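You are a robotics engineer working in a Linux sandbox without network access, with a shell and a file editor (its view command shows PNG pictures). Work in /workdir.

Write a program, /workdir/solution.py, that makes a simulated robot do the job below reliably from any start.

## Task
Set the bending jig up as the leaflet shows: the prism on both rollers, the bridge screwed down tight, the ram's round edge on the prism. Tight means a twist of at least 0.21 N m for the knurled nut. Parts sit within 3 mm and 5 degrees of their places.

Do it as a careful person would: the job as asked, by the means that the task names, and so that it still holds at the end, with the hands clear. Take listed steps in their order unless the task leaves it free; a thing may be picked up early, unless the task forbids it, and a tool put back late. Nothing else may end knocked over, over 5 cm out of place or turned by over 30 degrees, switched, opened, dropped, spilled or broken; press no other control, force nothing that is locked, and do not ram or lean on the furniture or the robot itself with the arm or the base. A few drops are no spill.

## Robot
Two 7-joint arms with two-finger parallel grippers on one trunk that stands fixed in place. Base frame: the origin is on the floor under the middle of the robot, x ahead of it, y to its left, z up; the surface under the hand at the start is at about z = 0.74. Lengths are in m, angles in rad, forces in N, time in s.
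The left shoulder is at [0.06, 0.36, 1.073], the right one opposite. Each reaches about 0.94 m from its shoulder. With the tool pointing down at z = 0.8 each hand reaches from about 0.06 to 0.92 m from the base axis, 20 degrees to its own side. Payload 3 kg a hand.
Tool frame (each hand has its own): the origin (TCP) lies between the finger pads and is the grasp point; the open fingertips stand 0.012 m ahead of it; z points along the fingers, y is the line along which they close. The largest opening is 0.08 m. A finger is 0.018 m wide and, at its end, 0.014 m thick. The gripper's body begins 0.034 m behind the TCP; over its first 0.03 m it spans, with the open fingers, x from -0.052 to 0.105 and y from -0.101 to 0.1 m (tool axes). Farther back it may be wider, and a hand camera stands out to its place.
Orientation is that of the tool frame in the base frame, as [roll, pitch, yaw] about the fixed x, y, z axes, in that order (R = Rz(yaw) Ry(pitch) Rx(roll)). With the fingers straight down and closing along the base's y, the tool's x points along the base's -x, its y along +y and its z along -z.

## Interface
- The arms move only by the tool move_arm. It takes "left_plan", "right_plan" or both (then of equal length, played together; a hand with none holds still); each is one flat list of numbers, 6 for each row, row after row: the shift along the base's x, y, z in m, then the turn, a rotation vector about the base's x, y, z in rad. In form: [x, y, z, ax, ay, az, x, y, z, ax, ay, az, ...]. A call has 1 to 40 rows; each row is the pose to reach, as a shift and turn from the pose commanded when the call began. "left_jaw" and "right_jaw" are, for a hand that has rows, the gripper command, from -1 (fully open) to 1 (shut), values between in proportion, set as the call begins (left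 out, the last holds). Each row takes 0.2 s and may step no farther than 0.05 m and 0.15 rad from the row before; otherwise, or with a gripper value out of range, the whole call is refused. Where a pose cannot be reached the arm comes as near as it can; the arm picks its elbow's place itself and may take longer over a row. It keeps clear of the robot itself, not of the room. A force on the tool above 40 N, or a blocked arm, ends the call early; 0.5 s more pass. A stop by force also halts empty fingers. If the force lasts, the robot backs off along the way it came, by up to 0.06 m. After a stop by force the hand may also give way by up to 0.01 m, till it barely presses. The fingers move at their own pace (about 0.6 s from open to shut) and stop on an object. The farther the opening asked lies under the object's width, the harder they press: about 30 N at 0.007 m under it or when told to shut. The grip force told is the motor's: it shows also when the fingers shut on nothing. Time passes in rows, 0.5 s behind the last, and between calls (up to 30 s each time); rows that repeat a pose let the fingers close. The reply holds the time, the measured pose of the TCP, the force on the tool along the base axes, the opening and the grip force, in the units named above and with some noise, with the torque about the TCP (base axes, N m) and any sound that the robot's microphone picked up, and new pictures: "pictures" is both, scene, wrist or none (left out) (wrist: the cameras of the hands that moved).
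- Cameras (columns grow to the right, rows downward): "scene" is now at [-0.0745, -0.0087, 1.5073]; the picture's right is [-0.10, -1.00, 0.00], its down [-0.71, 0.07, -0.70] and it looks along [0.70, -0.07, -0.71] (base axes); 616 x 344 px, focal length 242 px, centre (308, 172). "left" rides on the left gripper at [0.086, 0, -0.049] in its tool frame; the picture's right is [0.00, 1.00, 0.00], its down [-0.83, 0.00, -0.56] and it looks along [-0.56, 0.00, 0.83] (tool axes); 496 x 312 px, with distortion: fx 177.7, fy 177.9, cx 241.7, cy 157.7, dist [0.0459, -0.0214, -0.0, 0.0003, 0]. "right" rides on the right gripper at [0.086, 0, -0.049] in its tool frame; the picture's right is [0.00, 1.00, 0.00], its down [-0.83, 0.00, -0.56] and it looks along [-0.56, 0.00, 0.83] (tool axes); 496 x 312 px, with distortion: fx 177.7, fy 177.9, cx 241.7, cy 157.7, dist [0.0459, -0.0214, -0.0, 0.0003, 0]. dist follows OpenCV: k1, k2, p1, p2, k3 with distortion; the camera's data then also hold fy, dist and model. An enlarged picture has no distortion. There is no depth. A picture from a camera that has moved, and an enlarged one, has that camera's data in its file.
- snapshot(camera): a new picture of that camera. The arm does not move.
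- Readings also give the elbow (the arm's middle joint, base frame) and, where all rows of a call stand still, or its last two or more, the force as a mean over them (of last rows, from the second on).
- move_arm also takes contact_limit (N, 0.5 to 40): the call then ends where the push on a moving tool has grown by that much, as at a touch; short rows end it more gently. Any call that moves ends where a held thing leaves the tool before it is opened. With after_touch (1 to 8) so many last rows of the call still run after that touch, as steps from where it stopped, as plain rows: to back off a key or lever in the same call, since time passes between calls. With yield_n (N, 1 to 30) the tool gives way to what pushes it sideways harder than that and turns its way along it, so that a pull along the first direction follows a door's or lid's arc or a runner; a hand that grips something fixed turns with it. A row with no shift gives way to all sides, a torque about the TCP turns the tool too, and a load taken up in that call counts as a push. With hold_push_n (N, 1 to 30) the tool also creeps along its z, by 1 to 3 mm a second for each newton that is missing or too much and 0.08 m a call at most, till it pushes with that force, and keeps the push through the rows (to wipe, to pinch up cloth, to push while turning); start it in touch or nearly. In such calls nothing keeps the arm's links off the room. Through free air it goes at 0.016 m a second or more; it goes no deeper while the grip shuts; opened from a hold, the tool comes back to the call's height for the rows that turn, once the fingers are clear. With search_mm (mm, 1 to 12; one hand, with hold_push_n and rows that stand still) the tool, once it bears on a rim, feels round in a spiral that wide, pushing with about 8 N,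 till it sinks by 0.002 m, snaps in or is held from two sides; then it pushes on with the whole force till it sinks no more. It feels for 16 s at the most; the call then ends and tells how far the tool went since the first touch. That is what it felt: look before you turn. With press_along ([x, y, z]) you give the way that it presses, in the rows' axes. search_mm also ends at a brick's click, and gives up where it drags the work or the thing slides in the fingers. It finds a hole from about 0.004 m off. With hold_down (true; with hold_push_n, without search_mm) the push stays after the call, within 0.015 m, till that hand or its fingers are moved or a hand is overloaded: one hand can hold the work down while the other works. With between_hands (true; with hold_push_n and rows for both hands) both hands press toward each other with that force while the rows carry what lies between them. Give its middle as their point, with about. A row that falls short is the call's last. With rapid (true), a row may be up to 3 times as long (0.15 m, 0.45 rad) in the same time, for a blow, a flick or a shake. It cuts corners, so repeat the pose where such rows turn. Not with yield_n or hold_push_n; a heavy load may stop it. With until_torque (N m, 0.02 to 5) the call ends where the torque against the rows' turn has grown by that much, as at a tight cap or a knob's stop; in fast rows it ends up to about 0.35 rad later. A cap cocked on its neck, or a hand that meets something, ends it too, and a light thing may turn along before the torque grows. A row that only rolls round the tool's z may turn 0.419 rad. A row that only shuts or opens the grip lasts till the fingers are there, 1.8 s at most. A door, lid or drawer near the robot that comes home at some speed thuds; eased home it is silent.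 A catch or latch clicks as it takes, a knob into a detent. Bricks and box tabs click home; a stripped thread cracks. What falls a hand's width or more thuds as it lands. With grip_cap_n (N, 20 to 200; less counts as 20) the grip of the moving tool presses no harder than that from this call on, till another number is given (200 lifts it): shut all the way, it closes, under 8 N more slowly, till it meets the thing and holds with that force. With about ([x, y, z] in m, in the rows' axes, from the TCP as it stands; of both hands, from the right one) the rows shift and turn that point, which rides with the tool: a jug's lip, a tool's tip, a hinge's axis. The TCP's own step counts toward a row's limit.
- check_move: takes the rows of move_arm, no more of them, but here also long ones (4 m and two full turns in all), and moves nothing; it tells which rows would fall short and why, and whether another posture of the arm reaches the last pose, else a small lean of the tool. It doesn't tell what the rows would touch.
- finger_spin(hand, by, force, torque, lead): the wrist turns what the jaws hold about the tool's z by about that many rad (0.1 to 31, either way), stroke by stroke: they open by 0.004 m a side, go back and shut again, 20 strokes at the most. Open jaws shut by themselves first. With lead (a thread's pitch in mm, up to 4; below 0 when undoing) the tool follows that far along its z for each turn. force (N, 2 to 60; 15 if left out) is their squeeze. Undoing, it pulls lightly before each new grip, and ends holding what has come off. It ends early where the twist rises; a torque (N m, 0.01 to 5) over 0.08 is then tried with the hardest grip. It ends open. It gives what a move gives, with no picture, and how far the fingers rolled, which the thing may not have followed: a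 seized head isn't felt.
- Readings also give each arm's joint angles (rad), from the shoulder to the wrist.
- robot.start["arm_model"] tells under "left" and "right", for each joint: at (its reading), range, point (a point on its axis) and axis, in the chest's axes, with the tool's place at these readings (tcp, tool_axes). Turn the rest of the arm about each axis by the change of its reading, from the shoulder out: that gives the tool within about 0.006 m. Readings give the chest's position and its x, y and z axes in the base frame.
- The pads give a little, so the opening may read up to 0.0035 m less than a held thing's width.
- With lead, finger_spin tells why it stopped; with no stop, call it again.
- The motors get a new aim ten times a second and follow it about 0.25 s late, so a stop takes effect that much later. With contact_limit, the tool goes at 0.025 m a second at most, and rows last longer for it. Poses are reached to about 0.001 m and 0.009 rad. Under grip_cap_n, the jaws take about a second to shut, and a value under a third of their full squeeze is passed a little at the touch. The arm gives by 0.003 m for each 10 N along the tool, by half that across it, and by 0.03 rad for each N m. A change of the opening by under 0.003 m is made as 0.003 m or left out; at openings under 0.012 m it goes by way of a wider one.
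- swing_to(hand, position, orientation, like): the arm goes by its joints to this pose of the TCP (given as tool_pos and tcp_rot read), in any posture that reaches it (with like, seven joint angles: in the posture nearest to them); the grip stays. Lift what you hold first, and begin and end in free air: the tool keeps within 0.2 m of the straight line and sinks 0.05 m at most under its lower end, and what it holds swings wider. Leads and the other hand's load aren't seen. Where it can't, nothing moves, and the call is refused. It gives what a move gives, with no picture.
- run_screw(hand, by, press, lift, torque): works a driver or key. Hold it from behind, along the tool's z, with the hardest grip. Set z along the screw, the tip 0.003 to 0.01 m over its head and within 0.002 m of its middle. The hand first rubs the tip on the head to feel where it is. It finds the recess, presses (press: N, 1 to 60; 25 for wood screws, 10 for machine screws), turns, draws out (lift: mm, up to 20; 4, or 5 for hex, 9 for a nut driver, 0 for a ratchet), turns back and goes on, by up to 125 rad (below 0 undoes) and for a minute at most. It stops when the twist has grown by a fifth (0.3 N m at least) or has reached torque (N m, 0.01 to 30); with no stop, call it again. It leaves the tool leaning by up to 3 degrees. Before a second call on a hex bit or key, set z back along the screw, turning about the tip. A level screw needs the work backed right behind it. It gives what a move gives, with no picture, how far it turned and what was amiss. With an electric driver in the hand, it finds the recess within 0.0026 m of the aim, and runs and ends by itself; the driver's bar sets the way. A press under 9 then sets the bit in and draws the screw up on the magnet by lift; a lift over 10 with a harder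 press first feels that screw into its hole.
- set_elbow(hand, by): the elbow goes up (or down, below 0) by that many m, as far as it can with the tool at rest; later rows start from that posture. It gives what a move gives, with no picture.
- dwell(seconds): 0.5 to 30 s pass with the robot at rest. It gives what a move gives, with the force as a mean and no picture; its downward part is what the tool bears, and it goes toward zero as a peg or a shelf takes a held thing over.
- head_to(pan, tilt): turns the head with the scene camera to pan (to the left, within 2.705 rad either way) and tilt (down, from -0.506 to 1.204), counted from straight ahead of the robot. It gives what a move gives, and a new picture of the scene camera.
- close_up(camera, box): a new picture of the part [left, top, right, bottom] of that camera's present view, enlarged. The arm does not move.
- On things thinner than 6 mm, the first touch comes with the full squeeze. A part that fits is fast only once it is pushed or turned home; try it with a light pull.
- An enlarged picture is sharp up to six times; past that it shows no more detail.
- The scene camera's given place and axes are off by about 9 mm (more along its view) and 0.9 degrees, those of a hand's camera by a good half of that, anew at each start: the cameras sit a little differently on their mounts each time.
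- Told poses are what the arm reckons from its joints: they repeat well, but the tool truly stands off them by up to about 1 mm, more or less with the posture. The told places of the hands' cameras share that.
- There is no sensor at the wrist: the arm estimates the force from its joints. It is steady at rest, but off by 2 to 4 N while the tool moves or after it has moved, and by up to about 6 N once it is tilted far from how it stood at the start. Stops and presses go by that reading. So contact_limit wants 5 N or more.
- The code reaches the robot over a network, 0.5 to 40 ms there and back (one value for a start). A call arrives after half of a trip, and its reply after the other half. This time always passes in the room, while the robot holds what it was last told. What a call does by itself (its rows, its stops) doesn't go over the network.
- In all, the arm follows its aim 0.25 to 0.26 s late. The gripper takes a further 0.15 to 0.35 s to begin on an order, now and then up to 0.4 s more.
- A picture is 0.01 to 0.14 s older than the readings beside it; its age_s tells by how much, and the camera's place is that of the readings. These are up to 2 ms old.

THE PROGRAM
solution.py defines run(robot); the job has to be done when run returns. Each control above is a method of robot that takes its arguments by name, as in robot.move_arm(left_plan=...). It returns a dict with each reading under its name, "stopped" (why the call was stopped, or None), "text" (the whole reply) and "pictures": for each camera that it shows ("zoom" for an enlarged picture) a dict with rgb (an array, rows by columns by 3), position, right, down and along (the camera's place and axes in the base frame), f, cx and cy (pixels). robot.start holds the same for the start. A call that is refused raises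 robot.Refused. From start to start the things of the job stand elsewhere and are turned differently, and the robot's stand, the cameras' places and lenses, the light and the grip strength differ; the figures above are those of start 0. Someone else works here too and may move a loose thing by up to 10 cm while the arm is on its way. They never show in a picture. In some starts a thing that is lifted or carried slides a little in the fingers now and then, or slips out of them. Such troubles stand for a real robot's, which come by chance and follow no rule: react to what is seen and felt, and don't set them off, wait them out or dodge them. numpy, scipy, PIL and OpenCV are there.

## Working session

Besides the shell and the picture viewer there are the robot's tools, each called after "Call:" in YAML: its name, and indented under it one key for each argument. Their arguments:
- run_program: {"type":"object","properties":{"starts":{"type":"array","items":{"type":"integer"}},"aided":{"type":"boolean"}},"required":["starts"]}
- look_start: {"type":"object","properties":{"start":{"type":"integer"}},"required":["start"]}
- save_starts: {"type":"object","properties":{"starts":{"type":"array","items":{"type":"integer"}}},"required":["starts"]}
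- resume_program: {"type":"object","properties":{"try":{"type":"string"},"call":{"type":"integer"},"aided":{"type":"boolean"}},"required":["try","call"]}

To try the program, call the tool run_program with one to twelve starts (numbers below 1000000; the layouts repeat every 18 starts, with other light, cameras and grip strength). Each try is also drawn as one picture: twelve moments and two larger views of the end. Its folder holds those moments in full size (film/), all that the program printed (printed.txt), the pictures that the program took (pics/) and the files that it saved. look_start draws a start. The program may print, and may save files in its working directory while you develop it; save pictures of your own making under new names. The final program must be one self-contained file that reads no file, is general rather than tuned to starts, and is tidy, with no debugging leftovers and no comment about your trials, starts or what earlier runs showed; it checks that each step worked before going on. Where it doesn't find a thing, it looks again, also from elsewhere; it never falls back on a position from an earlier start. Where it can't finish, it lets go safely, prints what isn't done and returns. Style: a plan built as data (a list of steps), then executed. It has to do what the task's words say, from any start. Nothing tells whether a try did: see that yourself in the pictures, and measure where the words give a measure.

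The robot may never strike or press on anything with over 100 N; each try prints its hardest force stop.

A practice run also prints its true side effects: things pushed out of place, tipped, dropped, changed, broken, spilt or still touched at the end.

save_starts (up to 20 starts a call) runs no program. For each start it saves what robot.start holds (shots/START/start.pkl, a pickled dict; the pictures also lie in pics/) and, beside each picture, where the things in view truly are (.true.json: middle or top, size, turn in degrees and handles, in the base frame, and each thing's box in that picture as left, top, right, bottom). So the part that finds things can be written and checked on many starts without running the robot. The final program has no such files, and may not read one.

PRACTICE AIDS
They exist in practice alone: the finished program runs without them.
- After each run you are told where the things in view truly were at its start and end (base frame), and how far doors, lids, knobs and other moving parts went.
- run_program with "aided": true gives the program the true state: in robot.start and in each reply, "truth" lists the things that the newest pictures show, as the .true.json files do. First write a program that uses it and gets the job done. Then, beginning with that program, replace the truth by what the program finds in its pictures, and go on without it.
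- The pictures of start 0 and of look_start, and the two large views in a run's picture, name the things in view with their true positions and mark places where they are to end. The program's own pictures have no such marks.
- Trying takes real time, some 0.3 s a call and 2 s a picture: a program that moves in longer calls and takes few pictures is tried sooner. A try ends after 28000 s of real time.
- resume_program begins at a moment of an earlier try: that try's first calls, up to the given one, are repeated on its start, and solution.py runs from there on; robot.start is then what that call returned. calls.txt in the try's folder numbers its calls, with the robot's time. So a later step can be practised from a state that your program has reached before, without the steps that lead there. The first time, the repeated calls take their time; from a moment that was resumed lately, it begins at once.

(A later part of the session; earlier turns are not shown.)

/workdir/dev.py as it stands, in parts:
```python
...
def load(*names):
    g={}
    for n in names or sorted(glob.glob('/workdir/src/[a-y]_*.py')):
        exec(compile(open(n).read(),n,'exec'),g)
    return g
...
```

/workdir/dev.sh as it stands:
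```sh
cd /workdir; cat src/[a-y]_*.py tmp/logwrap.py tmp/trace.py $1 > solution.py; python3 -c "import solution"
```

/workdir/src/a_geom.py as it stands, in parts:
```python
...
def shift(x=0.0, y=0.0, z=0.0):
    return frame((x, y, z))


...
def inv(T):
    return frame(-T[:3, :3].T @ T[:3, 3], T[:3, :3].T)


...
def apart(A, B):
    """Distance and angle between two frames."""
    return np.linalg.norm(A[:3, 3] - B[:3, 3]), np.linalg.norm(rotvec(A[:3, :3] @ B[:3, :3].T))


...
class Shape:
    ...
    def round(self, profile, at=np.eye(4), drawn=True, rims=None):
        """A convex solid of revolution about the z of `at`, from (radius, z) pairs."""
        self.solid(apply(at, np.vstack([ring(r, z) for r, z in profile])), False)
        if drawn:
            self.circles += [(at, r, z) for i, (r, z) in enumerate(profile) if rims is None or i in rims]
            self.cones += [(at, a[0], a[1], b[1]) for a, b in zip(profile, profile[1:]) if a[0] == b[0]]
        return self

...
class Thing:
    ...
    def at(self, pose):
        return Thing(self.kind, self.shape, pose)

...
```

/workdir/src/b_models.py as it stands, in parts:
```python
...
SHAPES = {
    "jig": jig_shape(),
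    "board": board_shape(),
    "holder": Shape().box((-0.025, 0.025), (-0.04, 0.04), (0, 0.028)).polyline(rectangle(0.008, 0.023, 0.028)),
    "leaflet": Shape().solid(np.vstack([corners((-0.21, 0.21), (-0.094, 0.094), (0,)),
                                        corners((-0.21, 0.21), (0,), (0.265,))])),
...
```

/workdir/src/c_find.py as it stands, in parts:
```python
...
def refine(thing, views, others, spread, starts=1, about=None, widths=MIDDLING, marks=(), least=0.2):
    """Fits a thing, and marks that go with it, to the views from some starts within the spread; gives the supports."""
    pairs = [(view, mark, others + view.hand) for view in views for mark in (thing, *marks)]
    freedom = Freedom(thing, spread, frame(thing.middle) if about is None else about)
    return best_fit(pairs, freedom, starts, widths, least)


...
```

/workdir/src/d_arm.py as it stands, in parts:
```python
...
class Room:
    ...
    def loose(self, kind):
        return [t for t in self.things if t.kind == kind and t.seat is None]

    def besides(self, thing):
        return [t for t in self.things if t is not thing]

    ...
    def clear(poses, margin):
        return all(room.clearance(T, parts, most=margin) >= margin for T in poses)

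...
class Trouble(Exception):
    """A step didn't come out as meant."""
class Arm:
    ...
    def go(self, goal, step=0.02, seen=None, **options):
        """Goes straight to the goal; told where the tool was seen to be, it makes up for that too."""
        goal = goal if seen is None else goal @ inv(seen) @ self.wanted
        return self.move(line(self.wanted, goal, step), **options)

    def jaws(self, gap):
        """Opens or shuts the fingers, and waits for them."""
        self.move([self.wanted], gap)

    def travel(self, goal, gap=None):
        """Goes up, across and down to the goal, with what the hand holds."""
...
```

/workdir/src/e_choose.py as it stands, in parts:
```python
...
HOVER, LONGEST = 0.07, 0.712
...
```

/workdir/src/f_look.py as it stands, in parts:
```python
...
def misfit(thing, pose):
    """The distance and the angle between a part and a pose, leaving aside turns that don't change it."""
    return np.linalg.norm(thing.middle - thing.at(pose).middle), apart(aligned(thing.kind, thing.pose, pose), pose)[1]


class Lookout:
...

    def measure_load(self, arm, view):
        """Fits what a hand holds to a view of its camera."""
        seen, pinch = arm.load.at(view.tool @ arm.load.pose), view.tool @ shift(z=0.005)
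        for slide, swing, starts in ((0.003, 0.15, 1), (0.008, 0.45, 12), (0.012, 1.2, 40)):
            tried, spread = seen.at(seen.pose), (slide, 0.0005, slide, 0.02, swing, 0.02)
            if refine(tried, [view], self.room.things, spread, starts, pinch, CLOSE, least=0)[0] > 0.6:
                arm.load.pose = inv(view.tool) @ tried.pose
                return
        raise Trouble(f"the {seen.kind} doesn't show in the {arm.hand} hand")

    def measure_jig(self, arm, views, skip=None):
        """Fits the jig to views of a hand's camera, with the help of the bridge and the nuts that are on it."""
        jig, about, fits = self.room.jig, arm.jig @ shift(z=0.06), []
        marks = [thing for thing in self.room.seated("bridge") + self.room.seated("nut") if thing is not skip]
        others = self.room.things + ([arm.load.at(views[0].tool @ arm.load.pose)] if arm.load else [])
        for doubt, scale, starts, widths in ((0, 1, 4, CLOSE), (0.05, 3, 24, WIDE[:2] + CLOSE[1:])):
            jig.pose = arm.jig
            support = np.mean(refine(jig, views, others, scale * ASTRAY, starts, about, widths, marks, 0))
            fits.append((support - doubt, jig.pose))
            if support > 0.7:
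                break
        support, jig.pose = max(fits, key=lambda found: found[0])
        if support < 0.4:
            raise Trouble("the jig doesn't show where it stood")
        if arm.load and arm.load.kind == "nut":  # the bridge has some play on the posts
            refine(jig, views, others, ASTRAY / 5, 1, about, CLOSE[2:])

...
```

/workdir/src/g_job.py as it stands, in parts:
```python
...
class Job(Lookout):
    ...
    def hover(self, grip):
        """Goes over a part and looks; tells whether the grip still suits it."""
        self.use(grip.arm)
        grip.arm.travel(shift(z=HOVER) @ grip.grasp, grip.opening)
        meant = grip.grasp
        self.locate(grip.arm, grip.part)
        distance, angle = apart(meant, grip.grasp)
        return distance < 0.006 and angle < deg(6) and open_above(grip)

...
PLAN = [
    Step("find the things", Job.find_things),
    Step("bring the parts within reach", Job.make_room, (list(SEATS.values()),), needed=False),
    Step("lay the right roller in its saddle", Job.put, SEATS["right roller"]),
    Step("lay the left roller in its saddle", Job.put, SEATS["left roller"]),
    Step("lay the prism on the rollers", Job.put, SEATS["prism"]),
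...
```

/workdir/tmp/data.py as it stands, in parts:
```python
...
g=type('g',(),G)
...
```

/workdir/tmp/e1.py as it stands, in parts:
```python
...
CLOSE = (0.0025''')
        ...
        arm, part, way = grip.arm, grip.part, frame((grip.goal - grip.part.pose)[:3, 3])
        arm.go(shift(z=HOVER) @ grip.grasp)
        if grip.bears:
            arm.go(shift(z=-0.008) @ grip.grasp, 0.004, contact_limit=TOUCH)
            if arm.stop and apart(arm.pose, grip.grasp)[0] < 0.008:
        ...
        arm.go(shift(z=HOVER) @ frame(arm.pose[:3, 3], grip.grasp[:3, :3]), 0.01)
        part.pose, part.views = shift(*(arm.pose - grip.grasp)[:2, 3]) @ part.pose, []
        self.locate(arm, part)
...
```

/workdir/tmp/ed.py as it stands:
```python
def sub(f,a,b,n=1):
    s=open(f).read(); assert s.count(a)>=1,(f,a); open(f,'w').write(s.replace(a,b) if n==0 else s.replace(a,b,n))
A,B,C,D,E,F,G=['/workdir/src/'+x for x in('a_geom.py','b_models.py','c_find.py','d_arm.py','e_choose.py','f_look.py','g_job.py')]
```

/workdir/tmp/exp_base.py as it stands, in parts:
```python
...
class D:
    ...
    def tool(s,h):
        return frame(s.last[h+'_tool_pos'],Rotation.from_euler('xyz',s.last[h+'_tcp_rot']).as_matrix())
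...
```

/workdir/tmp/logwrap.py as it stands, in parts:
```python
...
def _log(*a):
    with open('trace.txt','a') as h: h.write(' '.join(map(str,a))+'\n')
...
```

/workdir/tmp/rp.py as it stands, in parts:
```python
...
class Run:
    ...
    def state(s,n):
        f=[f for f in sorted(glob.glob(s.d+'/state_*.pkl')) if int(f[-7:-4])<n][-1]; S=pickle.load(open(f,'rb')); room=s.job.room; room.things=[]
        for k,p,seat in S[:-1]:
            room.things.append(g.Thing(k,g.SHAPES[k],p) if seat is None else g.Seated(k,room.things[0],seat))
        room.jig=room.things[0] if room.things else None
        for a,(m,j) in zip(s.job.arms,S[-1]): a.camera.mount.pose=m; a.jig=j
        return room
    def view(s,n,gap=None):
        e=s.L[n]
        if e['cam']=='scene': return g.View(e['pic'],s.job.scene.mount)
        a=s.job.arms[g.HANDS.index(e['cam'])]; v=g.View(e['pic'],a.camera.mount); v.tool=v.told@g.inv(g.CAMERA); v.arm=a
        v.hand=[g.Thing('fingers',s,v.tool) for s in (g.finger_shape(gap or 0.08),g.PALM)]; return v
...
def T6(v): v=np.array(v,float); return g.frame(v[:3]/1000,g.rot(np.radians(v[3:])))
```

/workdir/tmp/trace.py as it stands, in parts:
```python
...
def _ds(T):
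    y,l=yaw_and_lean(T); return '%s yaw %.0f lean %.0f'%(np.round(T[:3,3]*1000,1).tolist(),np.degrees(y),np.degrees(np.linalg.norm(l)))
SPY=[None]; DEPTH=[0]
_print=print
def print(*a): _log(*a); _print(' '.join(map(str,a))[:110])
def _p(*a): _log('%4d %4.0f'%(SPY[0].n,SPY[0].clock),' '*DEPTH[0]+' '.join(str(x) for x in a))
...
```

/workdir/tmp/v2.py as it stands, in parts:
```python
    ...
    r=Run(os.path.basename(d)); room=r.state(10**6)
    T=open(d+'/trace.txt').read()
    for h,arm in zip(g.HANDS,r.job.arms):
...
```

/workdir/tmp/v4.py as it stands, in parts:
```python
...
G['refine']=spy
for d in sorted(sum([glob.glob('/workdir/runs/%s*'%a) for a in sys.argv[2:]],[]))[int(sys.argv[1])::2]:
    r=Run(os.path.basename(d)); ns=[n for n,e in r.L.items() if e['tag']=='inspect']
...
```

View /workdir/tmp/m.png

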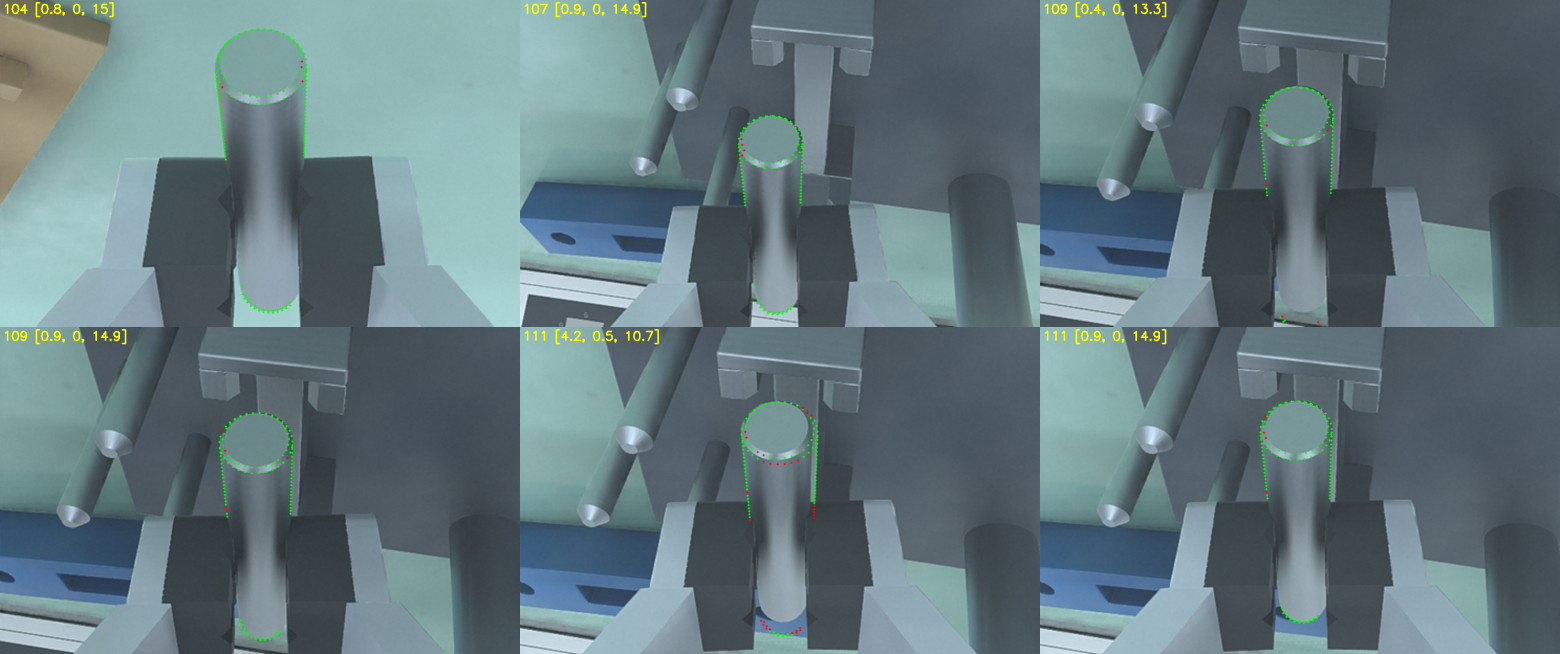

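```bash
cd /workdir/tmp && cat > e4.py <<'EOF'
from ed import *
s=open(F).read()
a=s.index('    def measure_load('); b=s.index('    def measure_jig(')
s=s[:a]+'''    def measure_load(self, arm, view):
        """Fits what a hand holds to a view of its camera: as it was held, or else slid and swung ever farther."""
        pinch, fits = view.tool @ shift(z=0.005), []
        tries = (0.003, 0.15, 1, CLOSE[3:]), (0.003, 0.15, 4, CLOSE), (0.008, 0.45, 12, CLOSE), (0.012, 1.2, 40, CLOSE)
        for n, (slide, swing, starts, widths) in enumerate(tries):
            seen, spread = arm.load.at(view.tool @ arm.load.pose), (slide, 0.0005, slide, 0.02, swing, 0.02)
            support = refine(seen, [view], self.room.things, spread, starts, pinch, widths, least=0)[0]
            fits.append((support - 0.03 * n, seen.pose))
            if max(merit for merit, _ in fits) > (0.7 if n else 0.88):
                break
        merit, pose = max(fits, key=lambda found: found[0])
        if merit < 0.55:
            raise Trouble(f"the {arm.load.kind} doesn't show in the {arm.hand} hand")
        arm.load.pose = inv(view.tool) @ pose

'''+s[b:]
open(F,'w').write(s)
sub(G,'''grip.arm.travel(shift(z=HOVER) @ grip.grasp, grip.opening)''','''grip.arm.travel(shift(z=HOVER) @ grip.grasp, grip.opening or 0.06)''')
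sub(G,'''        arm.go(shift(z=HOVER) @ grip.grasp)
        if grip.bears:''','''        arm.go(shift(z=HOVER) @ grip.grasp)
        arm.jaws(0)
        if grip.bears:''')
sub(G,'''        part.pose, part.views = shift(*(arm.pose''','''        arm.jaws(0.06)
        part.pose, part.views = shift(*(arm.pose''')
EOF
python3 e4.py; cat > v6.py <<'EOF'
from rp import *
GAP=dict(roller=.0086,prism=.0399,bridge=.0317,nut=.0272,ram=.0439)
R=g.refine; S=[]
def spy(*a,**k): s=R(*a,**k); S.append(round(s[0],2)); return s
G['refine']=spy; tot=0; tries=[]
for d in sorted(sum([glob.glob('/workdir/runs/%s*'%a) for a in sys.argv[2:]],[]))[int(sys.argv[1])::2]:
    r=Run(os.path.basename(d)); lines=open(d+'/trace.txt').read().split('\n'); arm=None
    for i,l in enumerate(lines):
        m=re.match(r'\s*(\d+)\s+\d+\s+measure_load \[(.*?)\] \[(.*?)\] err \[(.*?)\]',l)
        if not m: continue
        n=int(m[1]); p=T6(eval(m[3]))
        if 'take True' in lines[i+1]:
            gap=float(lines[i+1].split('gap')[1].split()[0])/1000; kind=min(GAP,key=lambda k:abs(GAP[k]-gap)) if gap<0.05 else 'roller'
            room=r.state(n); v=r.view(n,round(gap,4)); arm=v.arm; arm.load=g.Thing(kind,g.SHAPES[kind],p); first=arm.load.at(p)
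            near=min(room.loose(kind) or [None],key=lambda t:0 if t is None else np.linalg.norm(t.middle-v.tool[:3,3]))
            room.things=room.besides(near); continue
        v=r.view(n,round(gap,4)); S.clear()
        try: r.job.measure_load(arm,v)
        except g.Trouble as e: print(e)
        old,new=[(x.middle-first.middle)*1000 for x in (first.at(p),arm.load)]; tot+=1; tries.append(len(S))
        ang=[np.degrees(g.misfit(first,x)[1]) for x in (p,arm.load.pose)]
        if np.linalg.norm(old-new)>0.6 or abs(ang[0]-ang[1])>1: print(os.path.basename(d)[2:].replace('_start',':'),n,kind,'old',m[2],old.round(1),'%.1f'%ang[0],'new',S,new.round(1),'%.1f'%ang[1],flush=True)
print(tot,np.bincount(tries))
EOF
(OMP_NUM_THREADS=1 python3 v6.py 0 022 023 > o0.txt 2>&1 & OMP_NUM_THREADS=1 python3 v6.py 1 022 023 > o1.txt 2>&1; wait); cat o0.txt o1.txt | cut -c1-130 | sed 's/  */ /g'
```

```text
2:41 91 roller old 0.8 [-0.5 0. -0.3] 1.1 new [0.96] [-0.3 0.1 -0.4] 0.0
2:41 93 roller old 0.82 [-2.1 0.1 1.1] 0.9 new [0.95] [-0.5 0.1 -0.3] 0.1
2:41 95 roller old 0.86 [-3.3 0.1 1.8] 1.3 new [0.95] [-0.5 0.1 -0.3] 0.2
2:41 97 roller old 0.85 [-3.7 -0. 2. ] 1.5 new [0.94] [-0.5 0.1 -0.3] 0.2
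2:55 37 roller old 0.95 [0.6 0. 0.9] 0.0 new [0.76, 0.92] [0.8 0. 0.8] 1.1
2:61 82 roller old 0.8 [ 0.5 -0. -0.3] 0.1 new [0.97] [-0.4 0. -0.4] 0.1
2:61 84 roller old 0.94 [-1.2 0. -2.1] 5.4 new [0.95] [-0.3 0. -0.5] 0.1
2:61 86 roller old 0.79 [-1.3 -0. -2.6] 6.5 new [0.98] [-0.3 0. -0.4] 0.1
2:61 88 roller old 0.78 [-1.2 0. -2.8] 6.9 new [0.98] [-0.3 0. -0.4] 0.2
2:61 95 roller old 0.84 [-1.2 0. -3.1] 7.3 new [0.95] [-0.3 0. -0.4] 0.2
2:61 97 roller old 0.79 [-1.3 0. -2.9] 7.3 new [0.98] [-0.3 0. -0.3] 0.2
2:61 104 roller old 0.73 [-1.3 0. -3.2] 8.2 new [0.96] [-0.3 0. -0.4] 0.4
2:61 106 roller old 0.78 [-1.3 -0. -3. ] 7.7 new [0.97] [-0.4 0. -0.3] 0.4
2:61 113 roller old 0.75 [-1.1 -0.1 -3. ] 7.5 new [0.95] [-0.3 0. -0.4] 0.4
2:61 115 roller old 0.78 [-1.4 -0.1 -2.8] 7.3 new [0.97] [-0.4 0. -0.3] 0.4
2:61 122 roller old 0.74 [-1.2 -0.1 -2.9] 7.6 new [0.96] [-0.3 0. -0.4] 0.8
2:61 124 roller old 0.77 [-1.2 -0.1 -2.8] 7.6 new [0.95] [-0.3 0. -0.3] 0.7
2:64 60 roller old 0.86 [-0.1 0.1 -0.2] 0.6 new [0.81, 0.92] [1.8 0.1 0.3] 4.0
2:64 62 roller old 0.81 [ 0.3 0.1 -1.4] 2.4 new [0.94] [2.2 0.1 0.8] 5.4
2:64 64 roller old 0.79 [ 0.7 0.1 -1.9] 2.6 new [0.96] [2.2 0.1 0.8] 5.5
2:64 66 roller old 0.78 [ 0.8 0.1 -1.6] 2.0 new [0.95] [2.2 0.1 0.8] 5.5
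2:64 73 roller old 0.82 [ 0.7 0.1 -2.1] 2.7 new [0.96] [2.2 0.1 0.7] 5.8
2:64 75 roller old 0.72 [ 0.6 0.1 -2.7] 3.9 new [0.97] [2.1 0.1 0.8] 5.7
2:64 77 roller old 0.81 [ 1. 0.1 -2.3] 2.7 new [0.96] [2.2 0.1 0.7] 5.8
2:64 84 roller old 0.85 [ 0.9 0.1 -1.1] 0.9 new [0.93] [2.2 0.1 0.7] 5.5
2:64 86 roller old 0.81 [ 0.7 0.1 -1.3] 1.5 new [0.95] [2.1 0.1 0.8] 5.4
2:64 93 roller old 0.84 [ 0.5 0.1 -1.8] 1.7 new [0.95] [2.2 0.1 0.6] 6.3
2:64 95 roller old 0.81 [ 0.7 0.1 -1.9] 1.6 new [0.96] [2.2 0.1 0.7] 6.3
2:64 102 roller old 0.83 [ 0.7 0.1 -2. ] 1.7 new [0.96] [2.2 0.1 0.6] 6.3
2:64 104 roller old 0.83 [ 0.9 0.1 -2.1] 1.8 new [0.95] [2.2 0.1 0.6] 6.3
2:64 136 roller old 0.93 [ 0.5 0. -0.3] 0.4 new [0.92] [ 1.1 0.1 -0.5] 0.2
2:64 183 bridge old 0.83 [0.1 0.1 0.2] 0.4 new [0.9] [-0.3 0. -0.2] 0.2
3:0 195 roller old 0.95 [ 0.3 0. -1.4] 2.1 new [0.99] [ 0.1 0. -0.2] 0.0
3:0 203 roller old 0.94 [ 0.3 0. -1.2] 1.8 new [0.99] [ 0.2 0.1 -0.3] 0.1
3:2 127 roller old 0.86 [ 0.5 0. -1.1] 1.2 new [0.91] [ 0.5 0.1 -0.4] 0.1
134 [ 0 113 21]
2:42 63 roller old 0.94 [-0.3 -0.1 -0. ] 0.3 new [0.91] [ 0.3 -0. -0.3] 0.7
2:42 96 prism old 0.76 [-0.1 0.3 -0.3] 0.5 new [0.96] [-0.2 -0.2 1.2] 2.4
2:42 98 prism old 0.71 [-0.1 0.2 -0.1] 0.8 new [0.98] [-0.2 -0.2 1.2] 2.6
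2:42 105 prism old 0.87 [ 0. 0.3 -0.5] 0.3 new [0.99] [-0.1 -0.2 0.7] 1.5
2:5 386 nut old 0.61 [-0.8 0. 0.4] 0.2 new [0.61, 0.92] [ 3.3 -0.1 -3.3] 5.3
2:53 72 roller old 0.95 [ 0.3 0. -0.9] 1.1 new [0.98] [ 0.7 0. -0.4] 0.6
2:53 74 roller old 0.95 [ 0.2 0. -1.6] 2.5 new [0.99] [ 0.7 0. -0.4] 0.7
2:53 76 roller old 0.94 [ 0.4 0. -1.5] 2.1 new [0.98] [ 0.7 0.1 -0.5] 0.6
2:57 79 roller old 0.91 [ 0.1 -0. -1. ] 1.4 new [0.95] [ 0.6 0. -0.4] 0.6
2:69 59 roller old 0.9 [0.2 0. 1.3] 1.7 new [0.6, 0.91] [0.8 0. 2. ] 0.8
2:69 412 ram old 0.63 [ 0.5 -0.1 -1. ] 1.0 new [0.59, 0.91] [ 0.2 -0.1 2. ] 5.0
3:11 150 roller old 0.95 [-0.7 0. -1. ] 2.5 new [0.92] [-0.5 0. -0.1] 0.7
3:11 152 roller old 0.88 [-0.5 -0.1 -1.2] 2.7 new [0.97] [-0.5 -0. 0.3] 0.2
3:3 87 roller old 0.95 [ 0.3 0. -1.2] 1.5 new [0.97] [ 0.4 0. -0.3] 0.2
3:5 109 roller old 0.95 [-0.1 0. -1.7] 3.0 new [0.98] [-0.1 0. 0. ] 0.2
3:5 111 roller old 0.79 [ 3.4 0.5 -4.3] 0.6 new [0.98] [-0.1 0.1 0. ] 0.1
3:5 113 roller old 0.74 [ 6.4 0.9 -7.4] 1.1 new [0.97] [-0.2 0.1 -0. ] 0.2
3:5 115 roller old 0.65 [ 8.5 1.2 -9.6] 1.3 new [0.97] [-0.3 0.1 -0.1] 0.6
3:5 117 roller old 0.63 [ 11.1 1.3 -11.8] 1.5 new [0.93] [-0.5 0.1 0.1] 0.5
3:5 148 roller old 0.87 [ 0.4 -0.1 -0.6] 3.0 new [0.65, 0.95] [ 0.4 -0. 1. ] 0.3
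3:5 150 roller old 0.82 [ 0.7 -0.1 -1.4] 4.0 new [0.95] [ 0.4 -0. 1.1] 0.2
147 [ 0 118 29]
```

```bash
cd /workdir/tmp && python3 - <<'EOF'
from ed import *
sub(F,'> (0.7 if n else 0.88)','> (0.8 if n else 0.88)')
EOF
cat > hack3.py <<'EOF'

import os
RNG=np.random.default_rng(int.from_bytes(os.urandom(4),'little')); ST=dict(left=None,count={})
_take=Job.take
def _take2(self,grip):
    key=len([t for t in self.room.things if t.seat is not None]); n=ST['count'].get(key,0)
    ST['key']=key; ST['left']=RNG.uniform(0.04,0.33) if n<2 and ST.get('real') else None
    return _take(self,grip)
Job.take=_take2
_fetch=Job.fetch
def _fetch2(self,*a): ST['real']=True; return _fetch(self,*a)
Job.fetch=_fetch2
_move=Arm.move
def _move2(self,poses,gap=None,**o):
    if self.load is None or ST['left'] is None: return _move(self,poses,gap,**o)
    steps=np.cumsum([apart(a,b)[0] for a,b in zip([self.wanted]+poses,poses)])
    if steps[-1]<ST['left']: ST['left']-=steps[-1]; return _move(self,poses,gap,**o)
    k=int(np.searchsorted(steps,ST['left'])); ST['left']=None
    if np.linalg.norm((poses[k][:3,3]-self.room.jig.place)[:2])<0.075 or 'contact_limit' in o: return _move(self,poses,gap,**o)
    if k>1 and not _move(self,poses[:k-1],gap,**o): return False
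    ST['count'][ST['key']]=ST['count'].get(ST['key'],0)+1
    _move(self,poses[max(k-1,0):k+3],self.width+0.02); _move(self,[self.wanted],0)
    _log('   [%d t=0] STOP hack: the held thing left the tool'%SPY[0].n); _p('move False HACK',self.load.kind,'at',_ds(poses[k]))
    self.stop='hack drop'; return False
Arm.move=_move2
PLAN[:]=[s for s in PLAN if 'screw' not in s.name]
def print(*a):
    _log(*a); t=' '.join(map(str,a))
    if 'hack drop' not in t and t!=ST.get('last'): _print(t[:110])
    ST['last']=t
EOF
cd .. && sh dev.sh tmp/hack3.py
```

```text
(no output)
```

Call:
run_program:
  starts: [12,13,14,15,16,17,18,19,20,21,22,23]
  aided: true

```text
start 12: the program ran to its end; ended at 476 s after 221 calls; force stops 0; side effects: none; picture: runs/026_start12/film.png
truly, at the start (base frame, m): support roller middle [0.581, 0.282, 0.761], turned -100.0 degrees; support roller middle [0.57, 0.221, 0.761], turned -100.0 degrees; concrete prism middle [0.532, -0.251, 0.76], turned 116.0 degrees; blue bridge middle [0.694, -0.14, 0.749], turned -122.0 degrees; loading ram middle [0.93, -0.233, 0.75], turned 86.0 degrees; knurled nut middle [0.671, 0.407, 0.747], turned 116.0 degrees; knurled nut middle [0.666, 0.316, 0.749], turned 47.0 degrees; parts board middle [0.61, 0.246, 0.75], turned -100.0 degrees; wooden holder middle [0.743, -0.25, 0.754], turned -90.0 degrees; bending jig base middle [0.708, 0.04, 0.81], turned -90.0 degrees
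truly, at the end (base frame, m): support roller middle [0.709, -0.01, 0.78], turned 90.0 degrees; support roller middle [0.663, 0.13, 0.763], turned -92.0 degrees; concrete prism middle [0.532, -0.251, 0.76], turned 116.0 degrees; blue bridge middle [0.694, -0.14, 0.749], turned -122.0 degrees; loading ram middle [0.822, -0.345, 0.75], turned 87.0 degrees; knurled nut middle [0.671, 0.407, 0.747], turned 116.0 degrees; knurled nut middle [0.667, 0.316, 0.749], turned 48.0 degrees; parts board middle [0.61, 0.246, 0.75], turned -100.0 degrees; bending jig base middle [0.708, 0.04, 0.81], turned -90.0 degrees
lay the left roller in its saddle: the roller isn't where it was
lay the left roller in its saddle: the left arm has no clear way
let go and take the hands clear: the left arm has no clear way
Not done: lay the left roller in its saddle; lay the prism on the rollers; set the bridge on the posts; set a

start 13: the program ran to its end; ended at 2093 s after 1118 calls; force stops 0; side effects: none; picture: runs/026_start13/film.png
truly, at the start (base frame, m): support roller middle [0.639, 0.202, 0.761], turned -111.0 degrees; support roller middle [0.618, 0.144, 0.761], turned -111.0 degrees; concrete prism middle [0.418, -0.047, 0.76], turned 154.0 degrees; blue bridge middle [0.737, -0.137, 0.749], turned -160.0 degrees; loading ram middle [0.453, -0.319, 0.75], turned -176.0 degrees; knurled nut middle [0.521, 0.054, 0.747], turned 125.0 degrees; knurled nut middle [0.688, 0.019, 0.747], turned -96.0 degrees; parts board middle [0.661, 0.161, 0.75], turned -111.0 degrees; bending jig base middle [0.608, -0.11, 0.81], turned -90.0 degrees; wooden holder middle [0.643, -0.4, 0.754], turned -90.0 degrees; leaflet middle [0.899, -0.098, 0.873], turned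 -89.0 degrees
truly, at the end (base frame, m): support roller middle [0.608, -0.16, 0.78], turned -90.0 degrees; concrete prism middle [0.608, -0.11, 0.805], turned -90.0 degrees; blue bridge middle [0.505, 0.062, 0.757], turned -52.0 degrees; loading ram middle [0.453, -0.319, 0.75], turned -176.0 degrees; knurled nut middle [0.521, 0.054, 0.747], turned 123.0 degrees; knurled nut middle [0.688, 0.019, 0.747], turned -96.0 degrees; wooden holder middle [0.643, -0.4, 0.754], turned -90.0 degrees
lay the left roller in its saddle: the roller doesn't sit right
set the bridge on the posts: the bridge can't be taken where it lies
Not done: set the bridge on the posts; set a nut on the far post; set a nut on the near post; stand the ram on

start 14: the program ran to its end; ended at 697 s after 355 calls; force stops 0; side effects: none; picture: runs/026_start14/film.png
truly, at the start (base frame, m): support roller middle [0.731, 0.316, 0.761], turned -98.0 degrees; support roller middle [0.722, 0.255, 0.761], turned -98.0 degrees; concrete prism middle [0.506, -0.096, 0.76], turned 123.0 degrees; blue bridge middle [0.864, -0.193, 0.749], turned -3.0 degrees; loading ram middle [0.639, -0.319, 0.75], turned -131.0 degrees; knurled nut middle [0.831, 0.114, 0.747], turned 177.0 degrees; knurled nut middle [0.604, 0.397, 0.747], turned -58.0 degrees; wooden holder middle [0.743, -0.25, 0.754], turned -90.0 degrees; parts board middle [0.761, 0.281, 0.75], turned -98.0 degrees; bending jig base middle [0.708, 0.04, 0.81], turned -90.0 degrees
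truly, at the end (base frame, m): support roller middle [0.716, 0.134, 0.763], turned 85.0 degrees; support roller middle [0.708, -0.01, 0.78], turned -90.0 degrees; concrete prism middle [0.506, -0.096, 0.76], turned 123.0 degrees; blue bridge middle [0.439, -0.279, 0.749], turned -75.0 degrees; loading ram middle [0.639, -0.319, 0.75], turned -131.0 degrees; knurled nut middle [0.831, 0.114, 0.747], turned 177.0 degrees; knurled nut middle [0.604, 0.397, 0.747], turned -58.0 degrees; bending jig base middle [0.708, 0.04, 0.81], turned -90.0 degrees
lay the left roller in its saddle: no roller is in sight
lay the left roller in its saddle: the right arm has no clear way
let go and take the hands clear: the right arm has no clear way
Not done: lay the left roller in its saddle; lay the prism on the rollers; set the bridge on the posts; set a

start 15: the program ran to its end; ended at 477 s after 233 calls; force stops 0; side effects: jig roller0 on the floor; picture: runs/026_start15/film.png
truly, at the start (base frame, m): support roller middle [0.717, 0.264, 0.761], turned -76.0 degrees; support roller middle [0.732, 0.205, 0.761], turned -76.0 degrees; concrete prism middle [0.543, -0.241, 0.76], turned -88.0 degrees; blue bridge middle [0.572, -0.057, 0.749], turned 17.0 degrees; loading ram middle [0.744, -0.391, 0.75], turned -13.0 degrees; knurled nut middle [0.811, -0.046, 0.747], turned 163.0 degrees; knurled nut middle [0.507, 0.163, 0.747], turned 148.0 degrees; wooden holder middle [0.743, -0.3, 0.754], turned -90.0 degrees; parts board middle [0.759, 0.243, 0.75], turned -76.0 degrees; bending jig base middle [0.708, -0.01, 0.81], turned -90.0 degrees
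truly, at the end (base frame, m): support roller middle [0.709, -0.06, 0.78], turned -90.0 degrees; concrete prism middle [0.543, -0.241, 0.76], turned -88.0 degrees; blue bridge middle [0.572, -0.057, 0.749], turned 17.0 degrees; loading ram middle [0.744, -0.391, 0.75], turned -13.0 degrees; knurled nut middle [0.42, -0.041, 0.747], turned -136.0 degrees; knurled nut middle [0.507, 0.163, 0.747], turned 148.0 degrees; bending jig base middle [0.708, -0.01, 0.81], turned -90.0 degrees
lay the left roller in its saddle: no roller is in sight
lay the left roller in its saddle: the left arm has no clear way
let go and take the hands clear: the left arm has no clear way
Not done: lay the left roller in its saddle; lay the prism on the rollers; set the bridge on the posts; set a

start 16: the program ran to its end; ended at 1697 s after 887 calls; force stops 0; side effects: jig nut0 was dropped, not set down; jig bridge was dropped, not set down; jig prism was dropped, not set down; picture: runs/026_start16/film.png
truly, at the start (base frame, m): support roller middle [0.603, 0.331, 0.761], turned -111.0 degrees; support roller middle [0.581, 0.274, 0.761], turned -111.0 degrees; concrete prism middle [0.489, 0.086, 0.76], turned -161.0 degrees; blue bridge middle [0.474, -0.129, 0.749], turned -161.0 degrees; loading ram middle [0.683, -0.126, 0.75], turned -103.0 degrees; knurled nut middle [0.886, 0.315, 0.747], turned 1.0 degrees; knurled nut middle [0.672, 0.274, 0.755], turned -7.0 degrees; wooden holder middle [0.743, -0.25, 0.754], turned -90.0 degrees; bending jig base middle [0.708, 0.04, 0.81], turned -90.0 degrees; parts board middle [0.625, 0.29, 0.75], turned -111.0 degrees; leaflet middle [0.935, 0.01, 0.873], turned -99.0 degrees
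truly, at the end (base frame, m): support roller middle [0.708, 0.09, 0.78], turned -90.0 degrees; concrete prism middle [0.708, 0.041, 0.805], turned 90.0 degrees; blue bridge middle [0.708, 0.039, 0.854], turned -90.0 degrees; loading ram middle [0.559, -0.201, 0.75], turned -165.0 degrees; knurled nut middle [0.66, 0.04, 0.878], turned -14.0 degrees; knurled nut middle [0.756, 0.04, 0.878], turned 15.0 degrees; parts board middle [0.625, 0.29, 0.75], turned -111.0 degrees
set the bridge on the posts: the bridge didn't come up (stopped in row 6 (left hand): the held thing left the 
set a nut on the far post: the nut didn't come up (stopped in row 6 (left hand): the held thing left the tool;
set a nut on the far post: the left arm has no clear way
set a nut on the near post: the nut didn't come up (stopped in row 6 (left hand): the held thing left the tool
stand the ram on the prism: the ram didn't come up (stopped in row 8 (right hand): the held thing left the too
stand the ram on the prism: the right arm stopped on its way (stopped in row 12 (right hand): the arm was bloc
stand the ram on the prism: the right arm stopped on its way (stopped in row 2 (right hand): the arm was block
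stand the ram on the prism: the right arm stopped on its way (stopped in row 3 (right hand): the held thing le
stand the ram on the prism: the ram didn't come up (stopped in row 8 (right hand): the held thing left the too
stand the ram on the prism: the ram can't be taken where it lies
Not done: stand the ram on the prism; take the hands clear

start 17: the program ran to its end; ended at 997 s after 659 calls; force stops 0; side effects: none; picture: runs/026_start17/film.png
truly, at the start (base frame, m): support roller middle [0.577, 0.252, 0.761], turned -91.0 degrees; support roller middle [0.576, 0.191, 0.761], turned -91.0 degrees; concrete prism middle [0.436, 0.056, 0.76], turned 107.0 degrees; blue bridge middle [0.407, -0.238, 0.749], turned 50.0 degrees; loading ram middle [0.509, -0.366, 0.75], turned -119.0 degrees; knurled nut middle [0.695, 0.28, 0.751], turned -84.0 degrees; knurled nut middle [0.433, 0.202, 0.747], turned 128.0 degrees; parts board middle [0.612, 0.221, 0.75], turned -91.0 degrees; wooden holder middle [0.643, -0.3, 0.754], turned -90.0 degrees; bending jig base middle [0.608, -0.01, 0.81], turned -90.0 degrees; leaflet middle [0.852, -0.054, 0.873], turned -105.0 degrees
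truly, at the end (base frame, m): support roller middle [0.588, 0.09, 0.745], turned 90.0 degrees; support roller middle [0.605, 0.109, 0.745], turned -72.0 degrees; concrete prism middle [0.436, 0.056, 0.76], turned 107.0 degrees; blue bridge middle [0.407, -0.238, 0.749], turned 50.0 degrees; loading ram middle [0.509, -0.366, 0.75], turned -119.0 degrees; knurled nut middle [0.695, 0.28, 0.751], turned -84.0 degrees; knurled nut middle [0.433, 0.202, 0.747], turned 128.0 degrees; bending jig base middle [0.608, -0.01, 0.81], turned -90.0 degrees; parts board middle [0.612, 0.221, 0.75], turned -91.0 degrees; wooden holder middle [0.643, -0.3, 0.754], turned -90.0 degrees
lay the right roller in its saddle: the roller can't be taken where it lies
lay the right roller in its saddle: the left arm has no clear way
let go and take the hands clear: the left arm has no clear way
Not done: lay the right roller in its saddle; lay the left roller in its saddle; lay the prism on the rollers;

start 18: the program ran to its end; ended at 2783 s after 1564 calls; force stops 0; side effects: jig prism was dropped, not set down; jig bridge was dropped, not set down; picture: runs/026_start18/film.png
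truly, at the start (base frame, m): support roller middle [0.646, 0.282, 0.761], turned -101.0 degrees; support roller middle [0.635, 0.222, 0.761], turned -101.0 degrees; concrete prism middle [0.63, -0.34, 0.76], turned 69.0 degrees; blue bridge middle [0.751, -0.205, 0.749], turned 106.0 degrees; loading ram middle [0.535, -0.081, 0.75], turned -71.0 degrees; knurled nut middle [0.53, 0.081, 0.747], turned -88.0 degrees; knurled nut middle [0.815, 0.137, 0.747], turned 62.0 degrees; parts board middle [0.675, 0.245, 0.75], turned -101.0 degrees; bending jig base middle [0.758, -0.01, 0.81], turned -90.0 degrees; wooden holder middle [0.793, -0.3, 0.754], turned -90.0 degrees; leaflet middle [0.997, 0.013, 0.873], turned -104.0 degrees
truly, at the end (base frame, m): support roller middle [0.759, 0.04, 0.78], turned -90.0 degrees; concrete prism middle [0.758, -0.011, 0.805], turned 90.0 degrees; blue bridge middle [0.758, -0.011, 0.854], turned -90.0 degrees; loading ram middle [0.528, -0.081, 0.75], turned -150.0 degrees; knurled nut middle [0.806, -0.01, 0.878], turned -88.0 degrees; knurled nut middle [0.71, -0.01, 0.878], turned 34.0 degrees
stand the ram on the prism: the ram can't be taken where it lies
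Not done: stand the ram on the prism; take the hands clear

start 19: the program ran to its end; ended at 1073 s after 435 calls; force stops 0; side effects: jig prism was dropped, not set down; jig nut0 was dropped, not set down; picture: runs/026_start19/film.png
truly, at the start (base frame, m): support roller middle [0.655, 0.299, 0.761], turned -91.0 degrees; support roller middle [0.654, 0.238, 0.761], turned -91.0 degrees; concrete prism middle [0.817, -0.364, 0.76], turned 148.0 degrees; blue bridge middle [0.512, 0.127, 0.749], turned 4.0 degrees; loading ram middle [0.444, -0.13, 0.75], turned -117.0 degrees; knurled nut middle [0.49, 0.232, 0.747], turned 171.0 degrees; knurled nut middle [0.516, 0.337, 0.747], turned 3.0 degrees; parts board middle [0.69, 0.268, 0.75], turned -91.0 degrees; wooden holder middle [0.743, -0.25, 0.754], turned -90.0 degrees; bending jig base middle [0.708, 0.04, 0.81], turned -90.0 degrees
truly, at the end (base frame, m): concrete prism middle [0.708, 0.039, 0.805], turned -90.0 degrees; blue bridge middle [0.708, 0.04, 0.854], turned 90.0 degrees; loading ram middle [0.444, -0.13, 0.75], turned -117.0 degrees; knurled nut middle [0.756, 0.04, 0.878], turned 164.0 degrees; knurled nut middle [0.357, 0.404, 0.747], turned 177.0 degrees; parts board middle [0.689, 0.268, 0.75], turned -91.0 degrees
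set a nut on the near post: the nut doesn't show well
set a nut on the near post: the right arm stopped on its way (None)
Not done: set a nut on the near post; stand the ram on the prism; take the hands clear

start 20: the program ran to its end; ended at 2362 s after 1338 calls; force stops 0; side effects: none; picture: runs/026_start20/film.png
truly, at the start (base frame, m): support roller middle [0.586, 0.299, 0.761], turned -105.0 degrees; support roller middle [0.57, 0.239, 0.761], turned -105.0 degrees; concrete prism middle [0.431, -0.095, 0.76], turned 49.0 degrees; blue bridge middle [0.567, -0.286, 0.749], turned -65.0 degrees; loading ram middle [0.722, -0.158, 0.75], turned -151.0 degrees; knurled nut middle [0.652, 0.328, 0.752], turned 175.0 degrees; knurled nut middle [0.639, -0.097, 0.747], turned 94.0 degrees; parts board middle [0.612, 0.26, 0.75], turned -105.0 degrees; wooden holder middle [0.693, -0.25, 0.754], turned -90.0 degrees; bending jig base middle [0.658, 0.04, 0.81], turned -90.0 degrees; leaflet middle [0.853, 0.144, 0.873], turned -91.0 degrees
truly, at the end (base frame, m): support roller middle [0.658, 0.09, 0.78], turned -90.0 degrees; concrete prism middle [0.658, 0.04, 0.805], turned 90.0 degrees; blue bridge middle [0.658, 0.04, 0.854], turned -90.0 degrees; loading ram middle [0.52, -0.202, 0.75], turned -165.0 degrees; knurled nut middle [0.61, 0.04, 0.878], turned 19.0 degrees; knurled nut middle [0.706, 0.04, 0.878], turned 76.0 degrees; parts board middle [0.611, 0.26, 0.75], turned -106.0 degrees
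lay the right roller in its saddle: the roller didn't come up (stopped in row 7 (left hand): the held thing le
stand the ram on the prism: the ram can't be taken where it lies
stand the ram on the prism: the ram can't be taken where it lies
stand the ram on the prism: the ram didn't come up (stopped in row 8 (right hand): the held thing left the too
stand the ram on the prism: the ram can't be taken where it lies
Not done: stand the ram on the prism; take the hands clear

start 21: the program ran to its end; ended at 2024 s after 763 calls; force stops 0; side effects: jig prism was dropped, not set down; jig bridge was dropped, not set down; jig nut1 was dropped, not set down; picture: runs/026_start21/film.png
truly, at the start (base frame, m): support roller middle [0.526, 0.283, 0.761], turned -102.0 degrees; support roller middle [0.514, 0.223, 0.761], turned -102.0 degrees; concrete prism middle [0.467, -0.214, 0.76], turned 149.0 degrees; blue bridge middle [0.787, -0.173, 0.749], turned 37.0 degrees; loading ram middle [0.488, -0.067, 0.75], turned -2.0 degrees; knurled nut middle [0.53, -0.002, 0.747], turned 13.0 degrees; knurled nut middle [0.59, 0.284, 0.755], turned 22.0 degrees; bending jig base middle [0.658, -0.01, 0.81], turned -90.0 degrees; wooden holder middle [0.693, -0.3, 0.754], turned -90.0 degrees; parts board middle [0.554, 0.246, 0.75], turned -102.0 degrees
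truly, at the end (base frame, m): support roller middle [0.658, 0.04, 0.78], turned 90.0 degrees; support roller middle [0.659, -0.06, 0.78], turned -90.0 degrees; concrete prism middle [0.658, -0.01, 0.805], turned -90.0 degrees; blue bridge middle [0.658, -0.01, 0.854], turned 90.0 degrees; loading ram middle [0.488, -0.067, 0.75], turned -2.0 degrees; knurled nut middle [0.706, -0.01, 0.878], turned 14.0 degrees; knurled nut middle [0.558, 0.248, 0.755], turned -173.0 degrees; parts board middle [0.553, 0.246, 0.75], turned -102.0 degrees; wooden holder middle [0.693, -0.3, 0.754], turned -90.0 degrees
lay the left roller in its saddle: the roller didn't come up (stopped in row 5 (left hand): the held thing lef
lay the prism on the rollers: the prism didn't come up (stopped in row 5 (right hand): the held thing left the
set a nut on the far post: the right arm stopped on its way (stopped in row 4 (right hand): the held thing lef
set a nut on the far post: the nut can't be taken where it lies
set a nut on the near post: the nut can't be taken where it lies
Not done: set a nut on the near post; stand the ram on the prism; take the hands clear

start 22: the program ran to its end; ended at 2027 s after 1175 calls; force stops 1, the hardest at 40 N; side effects: jig nut0 was dropped, not set down; jig prism was dropped, not set down; jig bridge was dropped, not set down; picture: runs/026_start22/film.png
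truly, at the start (base frame, m): support roller middle [0.532, 0.209, 0.761], turned -113.0 degrees; support roller middle [0.508, 0.152, 0.761], turned -113.0 degrees; concrete prism middle [0.475, -0.027, 0.76], turned -47.0 degrees; blue bridge middle [0.596, -0.322, 0.749], turned -158.0 degrees; loading ram middle [0.793, -0.027, 0.75], turned 101.0 degrees; knurled nut middle [0.712, 0.206, 0.747], turned -151.0 degrees; knurled nut middle [0.772, 0.101, 0.747], turned -149.0 degrees; bending jig base middle [0.658, -0.06, 0.81], turned -90.0 degrees; wooden holder middle [0.693, -0.35, 0.754], turned -90.0 degrees; parts board middle [0.552, 0.167, 0.75], turned -113.0 degrees
truly, at the end (base frame, m): support roller middle [0.658, -0.01, 0.78], turned 90.0 degrees; support roller middle [0.658, -0.11, 0.78], turned -90.0 degrees; concrete prism middle [0.658, -0.06, 0.805], turned -90.0 degrees; blue bridge middle [0.658, -0.06, 0.854], turned -90.0 degrees; loading ram middle [0.439, -0.317, 0.75], turned 178.0 degrees; knurled nut middle [0.706, -0.06, 0.878], turned 167.0 degrees; knurled nut middle [0.61, -0.06, 0.878], turned -165.0 degrees; wooden holder middle [0.693, -0.35, 0.754], turned -90.0 degrees
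lay the right roller in its saddle: the roller didn't come up (stopped in row 7 (left hand): the held thing le
stand the ram on the prism: the ram can't be taken where it lies
stand the ram on the prism: the ram didn't come up (stopped in row 5 (right hand): the held thing left the too
stand the ram on the prism: the ram didn't come up (stopped in row 8 (right hand): the held thing left the too
stand the ram on the prism: the ram can't be taken where it lies
stand the ram on the prism: the right arm stopped on its way (stopped in row 4 (right hand): the held thing le
Not done: stand the ram on the prism; take the hands clear

start 23: the program ran to its end; ended at 2388 s after 1253 calls; force stops 0; side effects: jig nut1 was dropped, not set down; jig bridge was dropped, not set down; jig prism was dropped, not set down; picture: runs/026_start23/film.png
truly, at the start (base frame, m): support roller middle [0.774, 0.224, 0.761], turned -94.0 degrees; support roller middle [0.769, 0.163, 0.761], turned -94.0 degrees; concrete prism middle [0.623, -0.276, 0.76], turned -85.0 degrees; blue bridge middle [0.878, -0.119, 0.749], turned 8.0 degrees; loading ram middle [0.59, -0.121, 0.75], turned -36.0 degrees; knurled nut middle [0.654, 0.012, 0.747], turned 81.0 degrees; knurled nut middle [0.606, 0.184, 0.747], turned 161.0 degrees; parts board middle [0.807, 0.191, 0.75], turned -94.0 degrees; wooden holder middle [0.793, -0.3, 0.754], turned -90.0 degrees; bending jig base middle [0.758, -0.01, 0.81], turned -90.0 degrees
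truly, at the end (base frame, m): support roller middle [0.758, 0.04, 0.78], turned 90.0 degrees; concrete prism middle [0.758, -0.01, 0.805], turned 90.0 degrees; blue bridge middle [0.758, -0.01, 0.854], turned -90.0 degrees; loading ram middle [0.554, -0.122, 0.75], turned 88.0 degrees; knurled nut middle [0.806, -0.01, 0.878], turned 75.0 degrees; knurled nut middle [0.71, -0.01, 0.878], turned 163.0 degrees
lay the prism on the rollers: the right arm stopped on its way (stopped in row 4 (right hand): the held thing 
set a nut on the near post: the nut didn't come up (stopped in row 7 (right hand): the held thing left the too
stand the ram on the prism: the ram can't be taken where it lies
stand the ram on the prism: the ram didn't come up (stopped in row 6 (right hand): the held thing left the too
stand the ram on the prism: the ram can't be taken where it lies
stand the ram on the prism: the ram didn't come up (stopped in row 8 (right hand): the held thing left the too
Not done: stand the ram on the prism; take the hands clear
```

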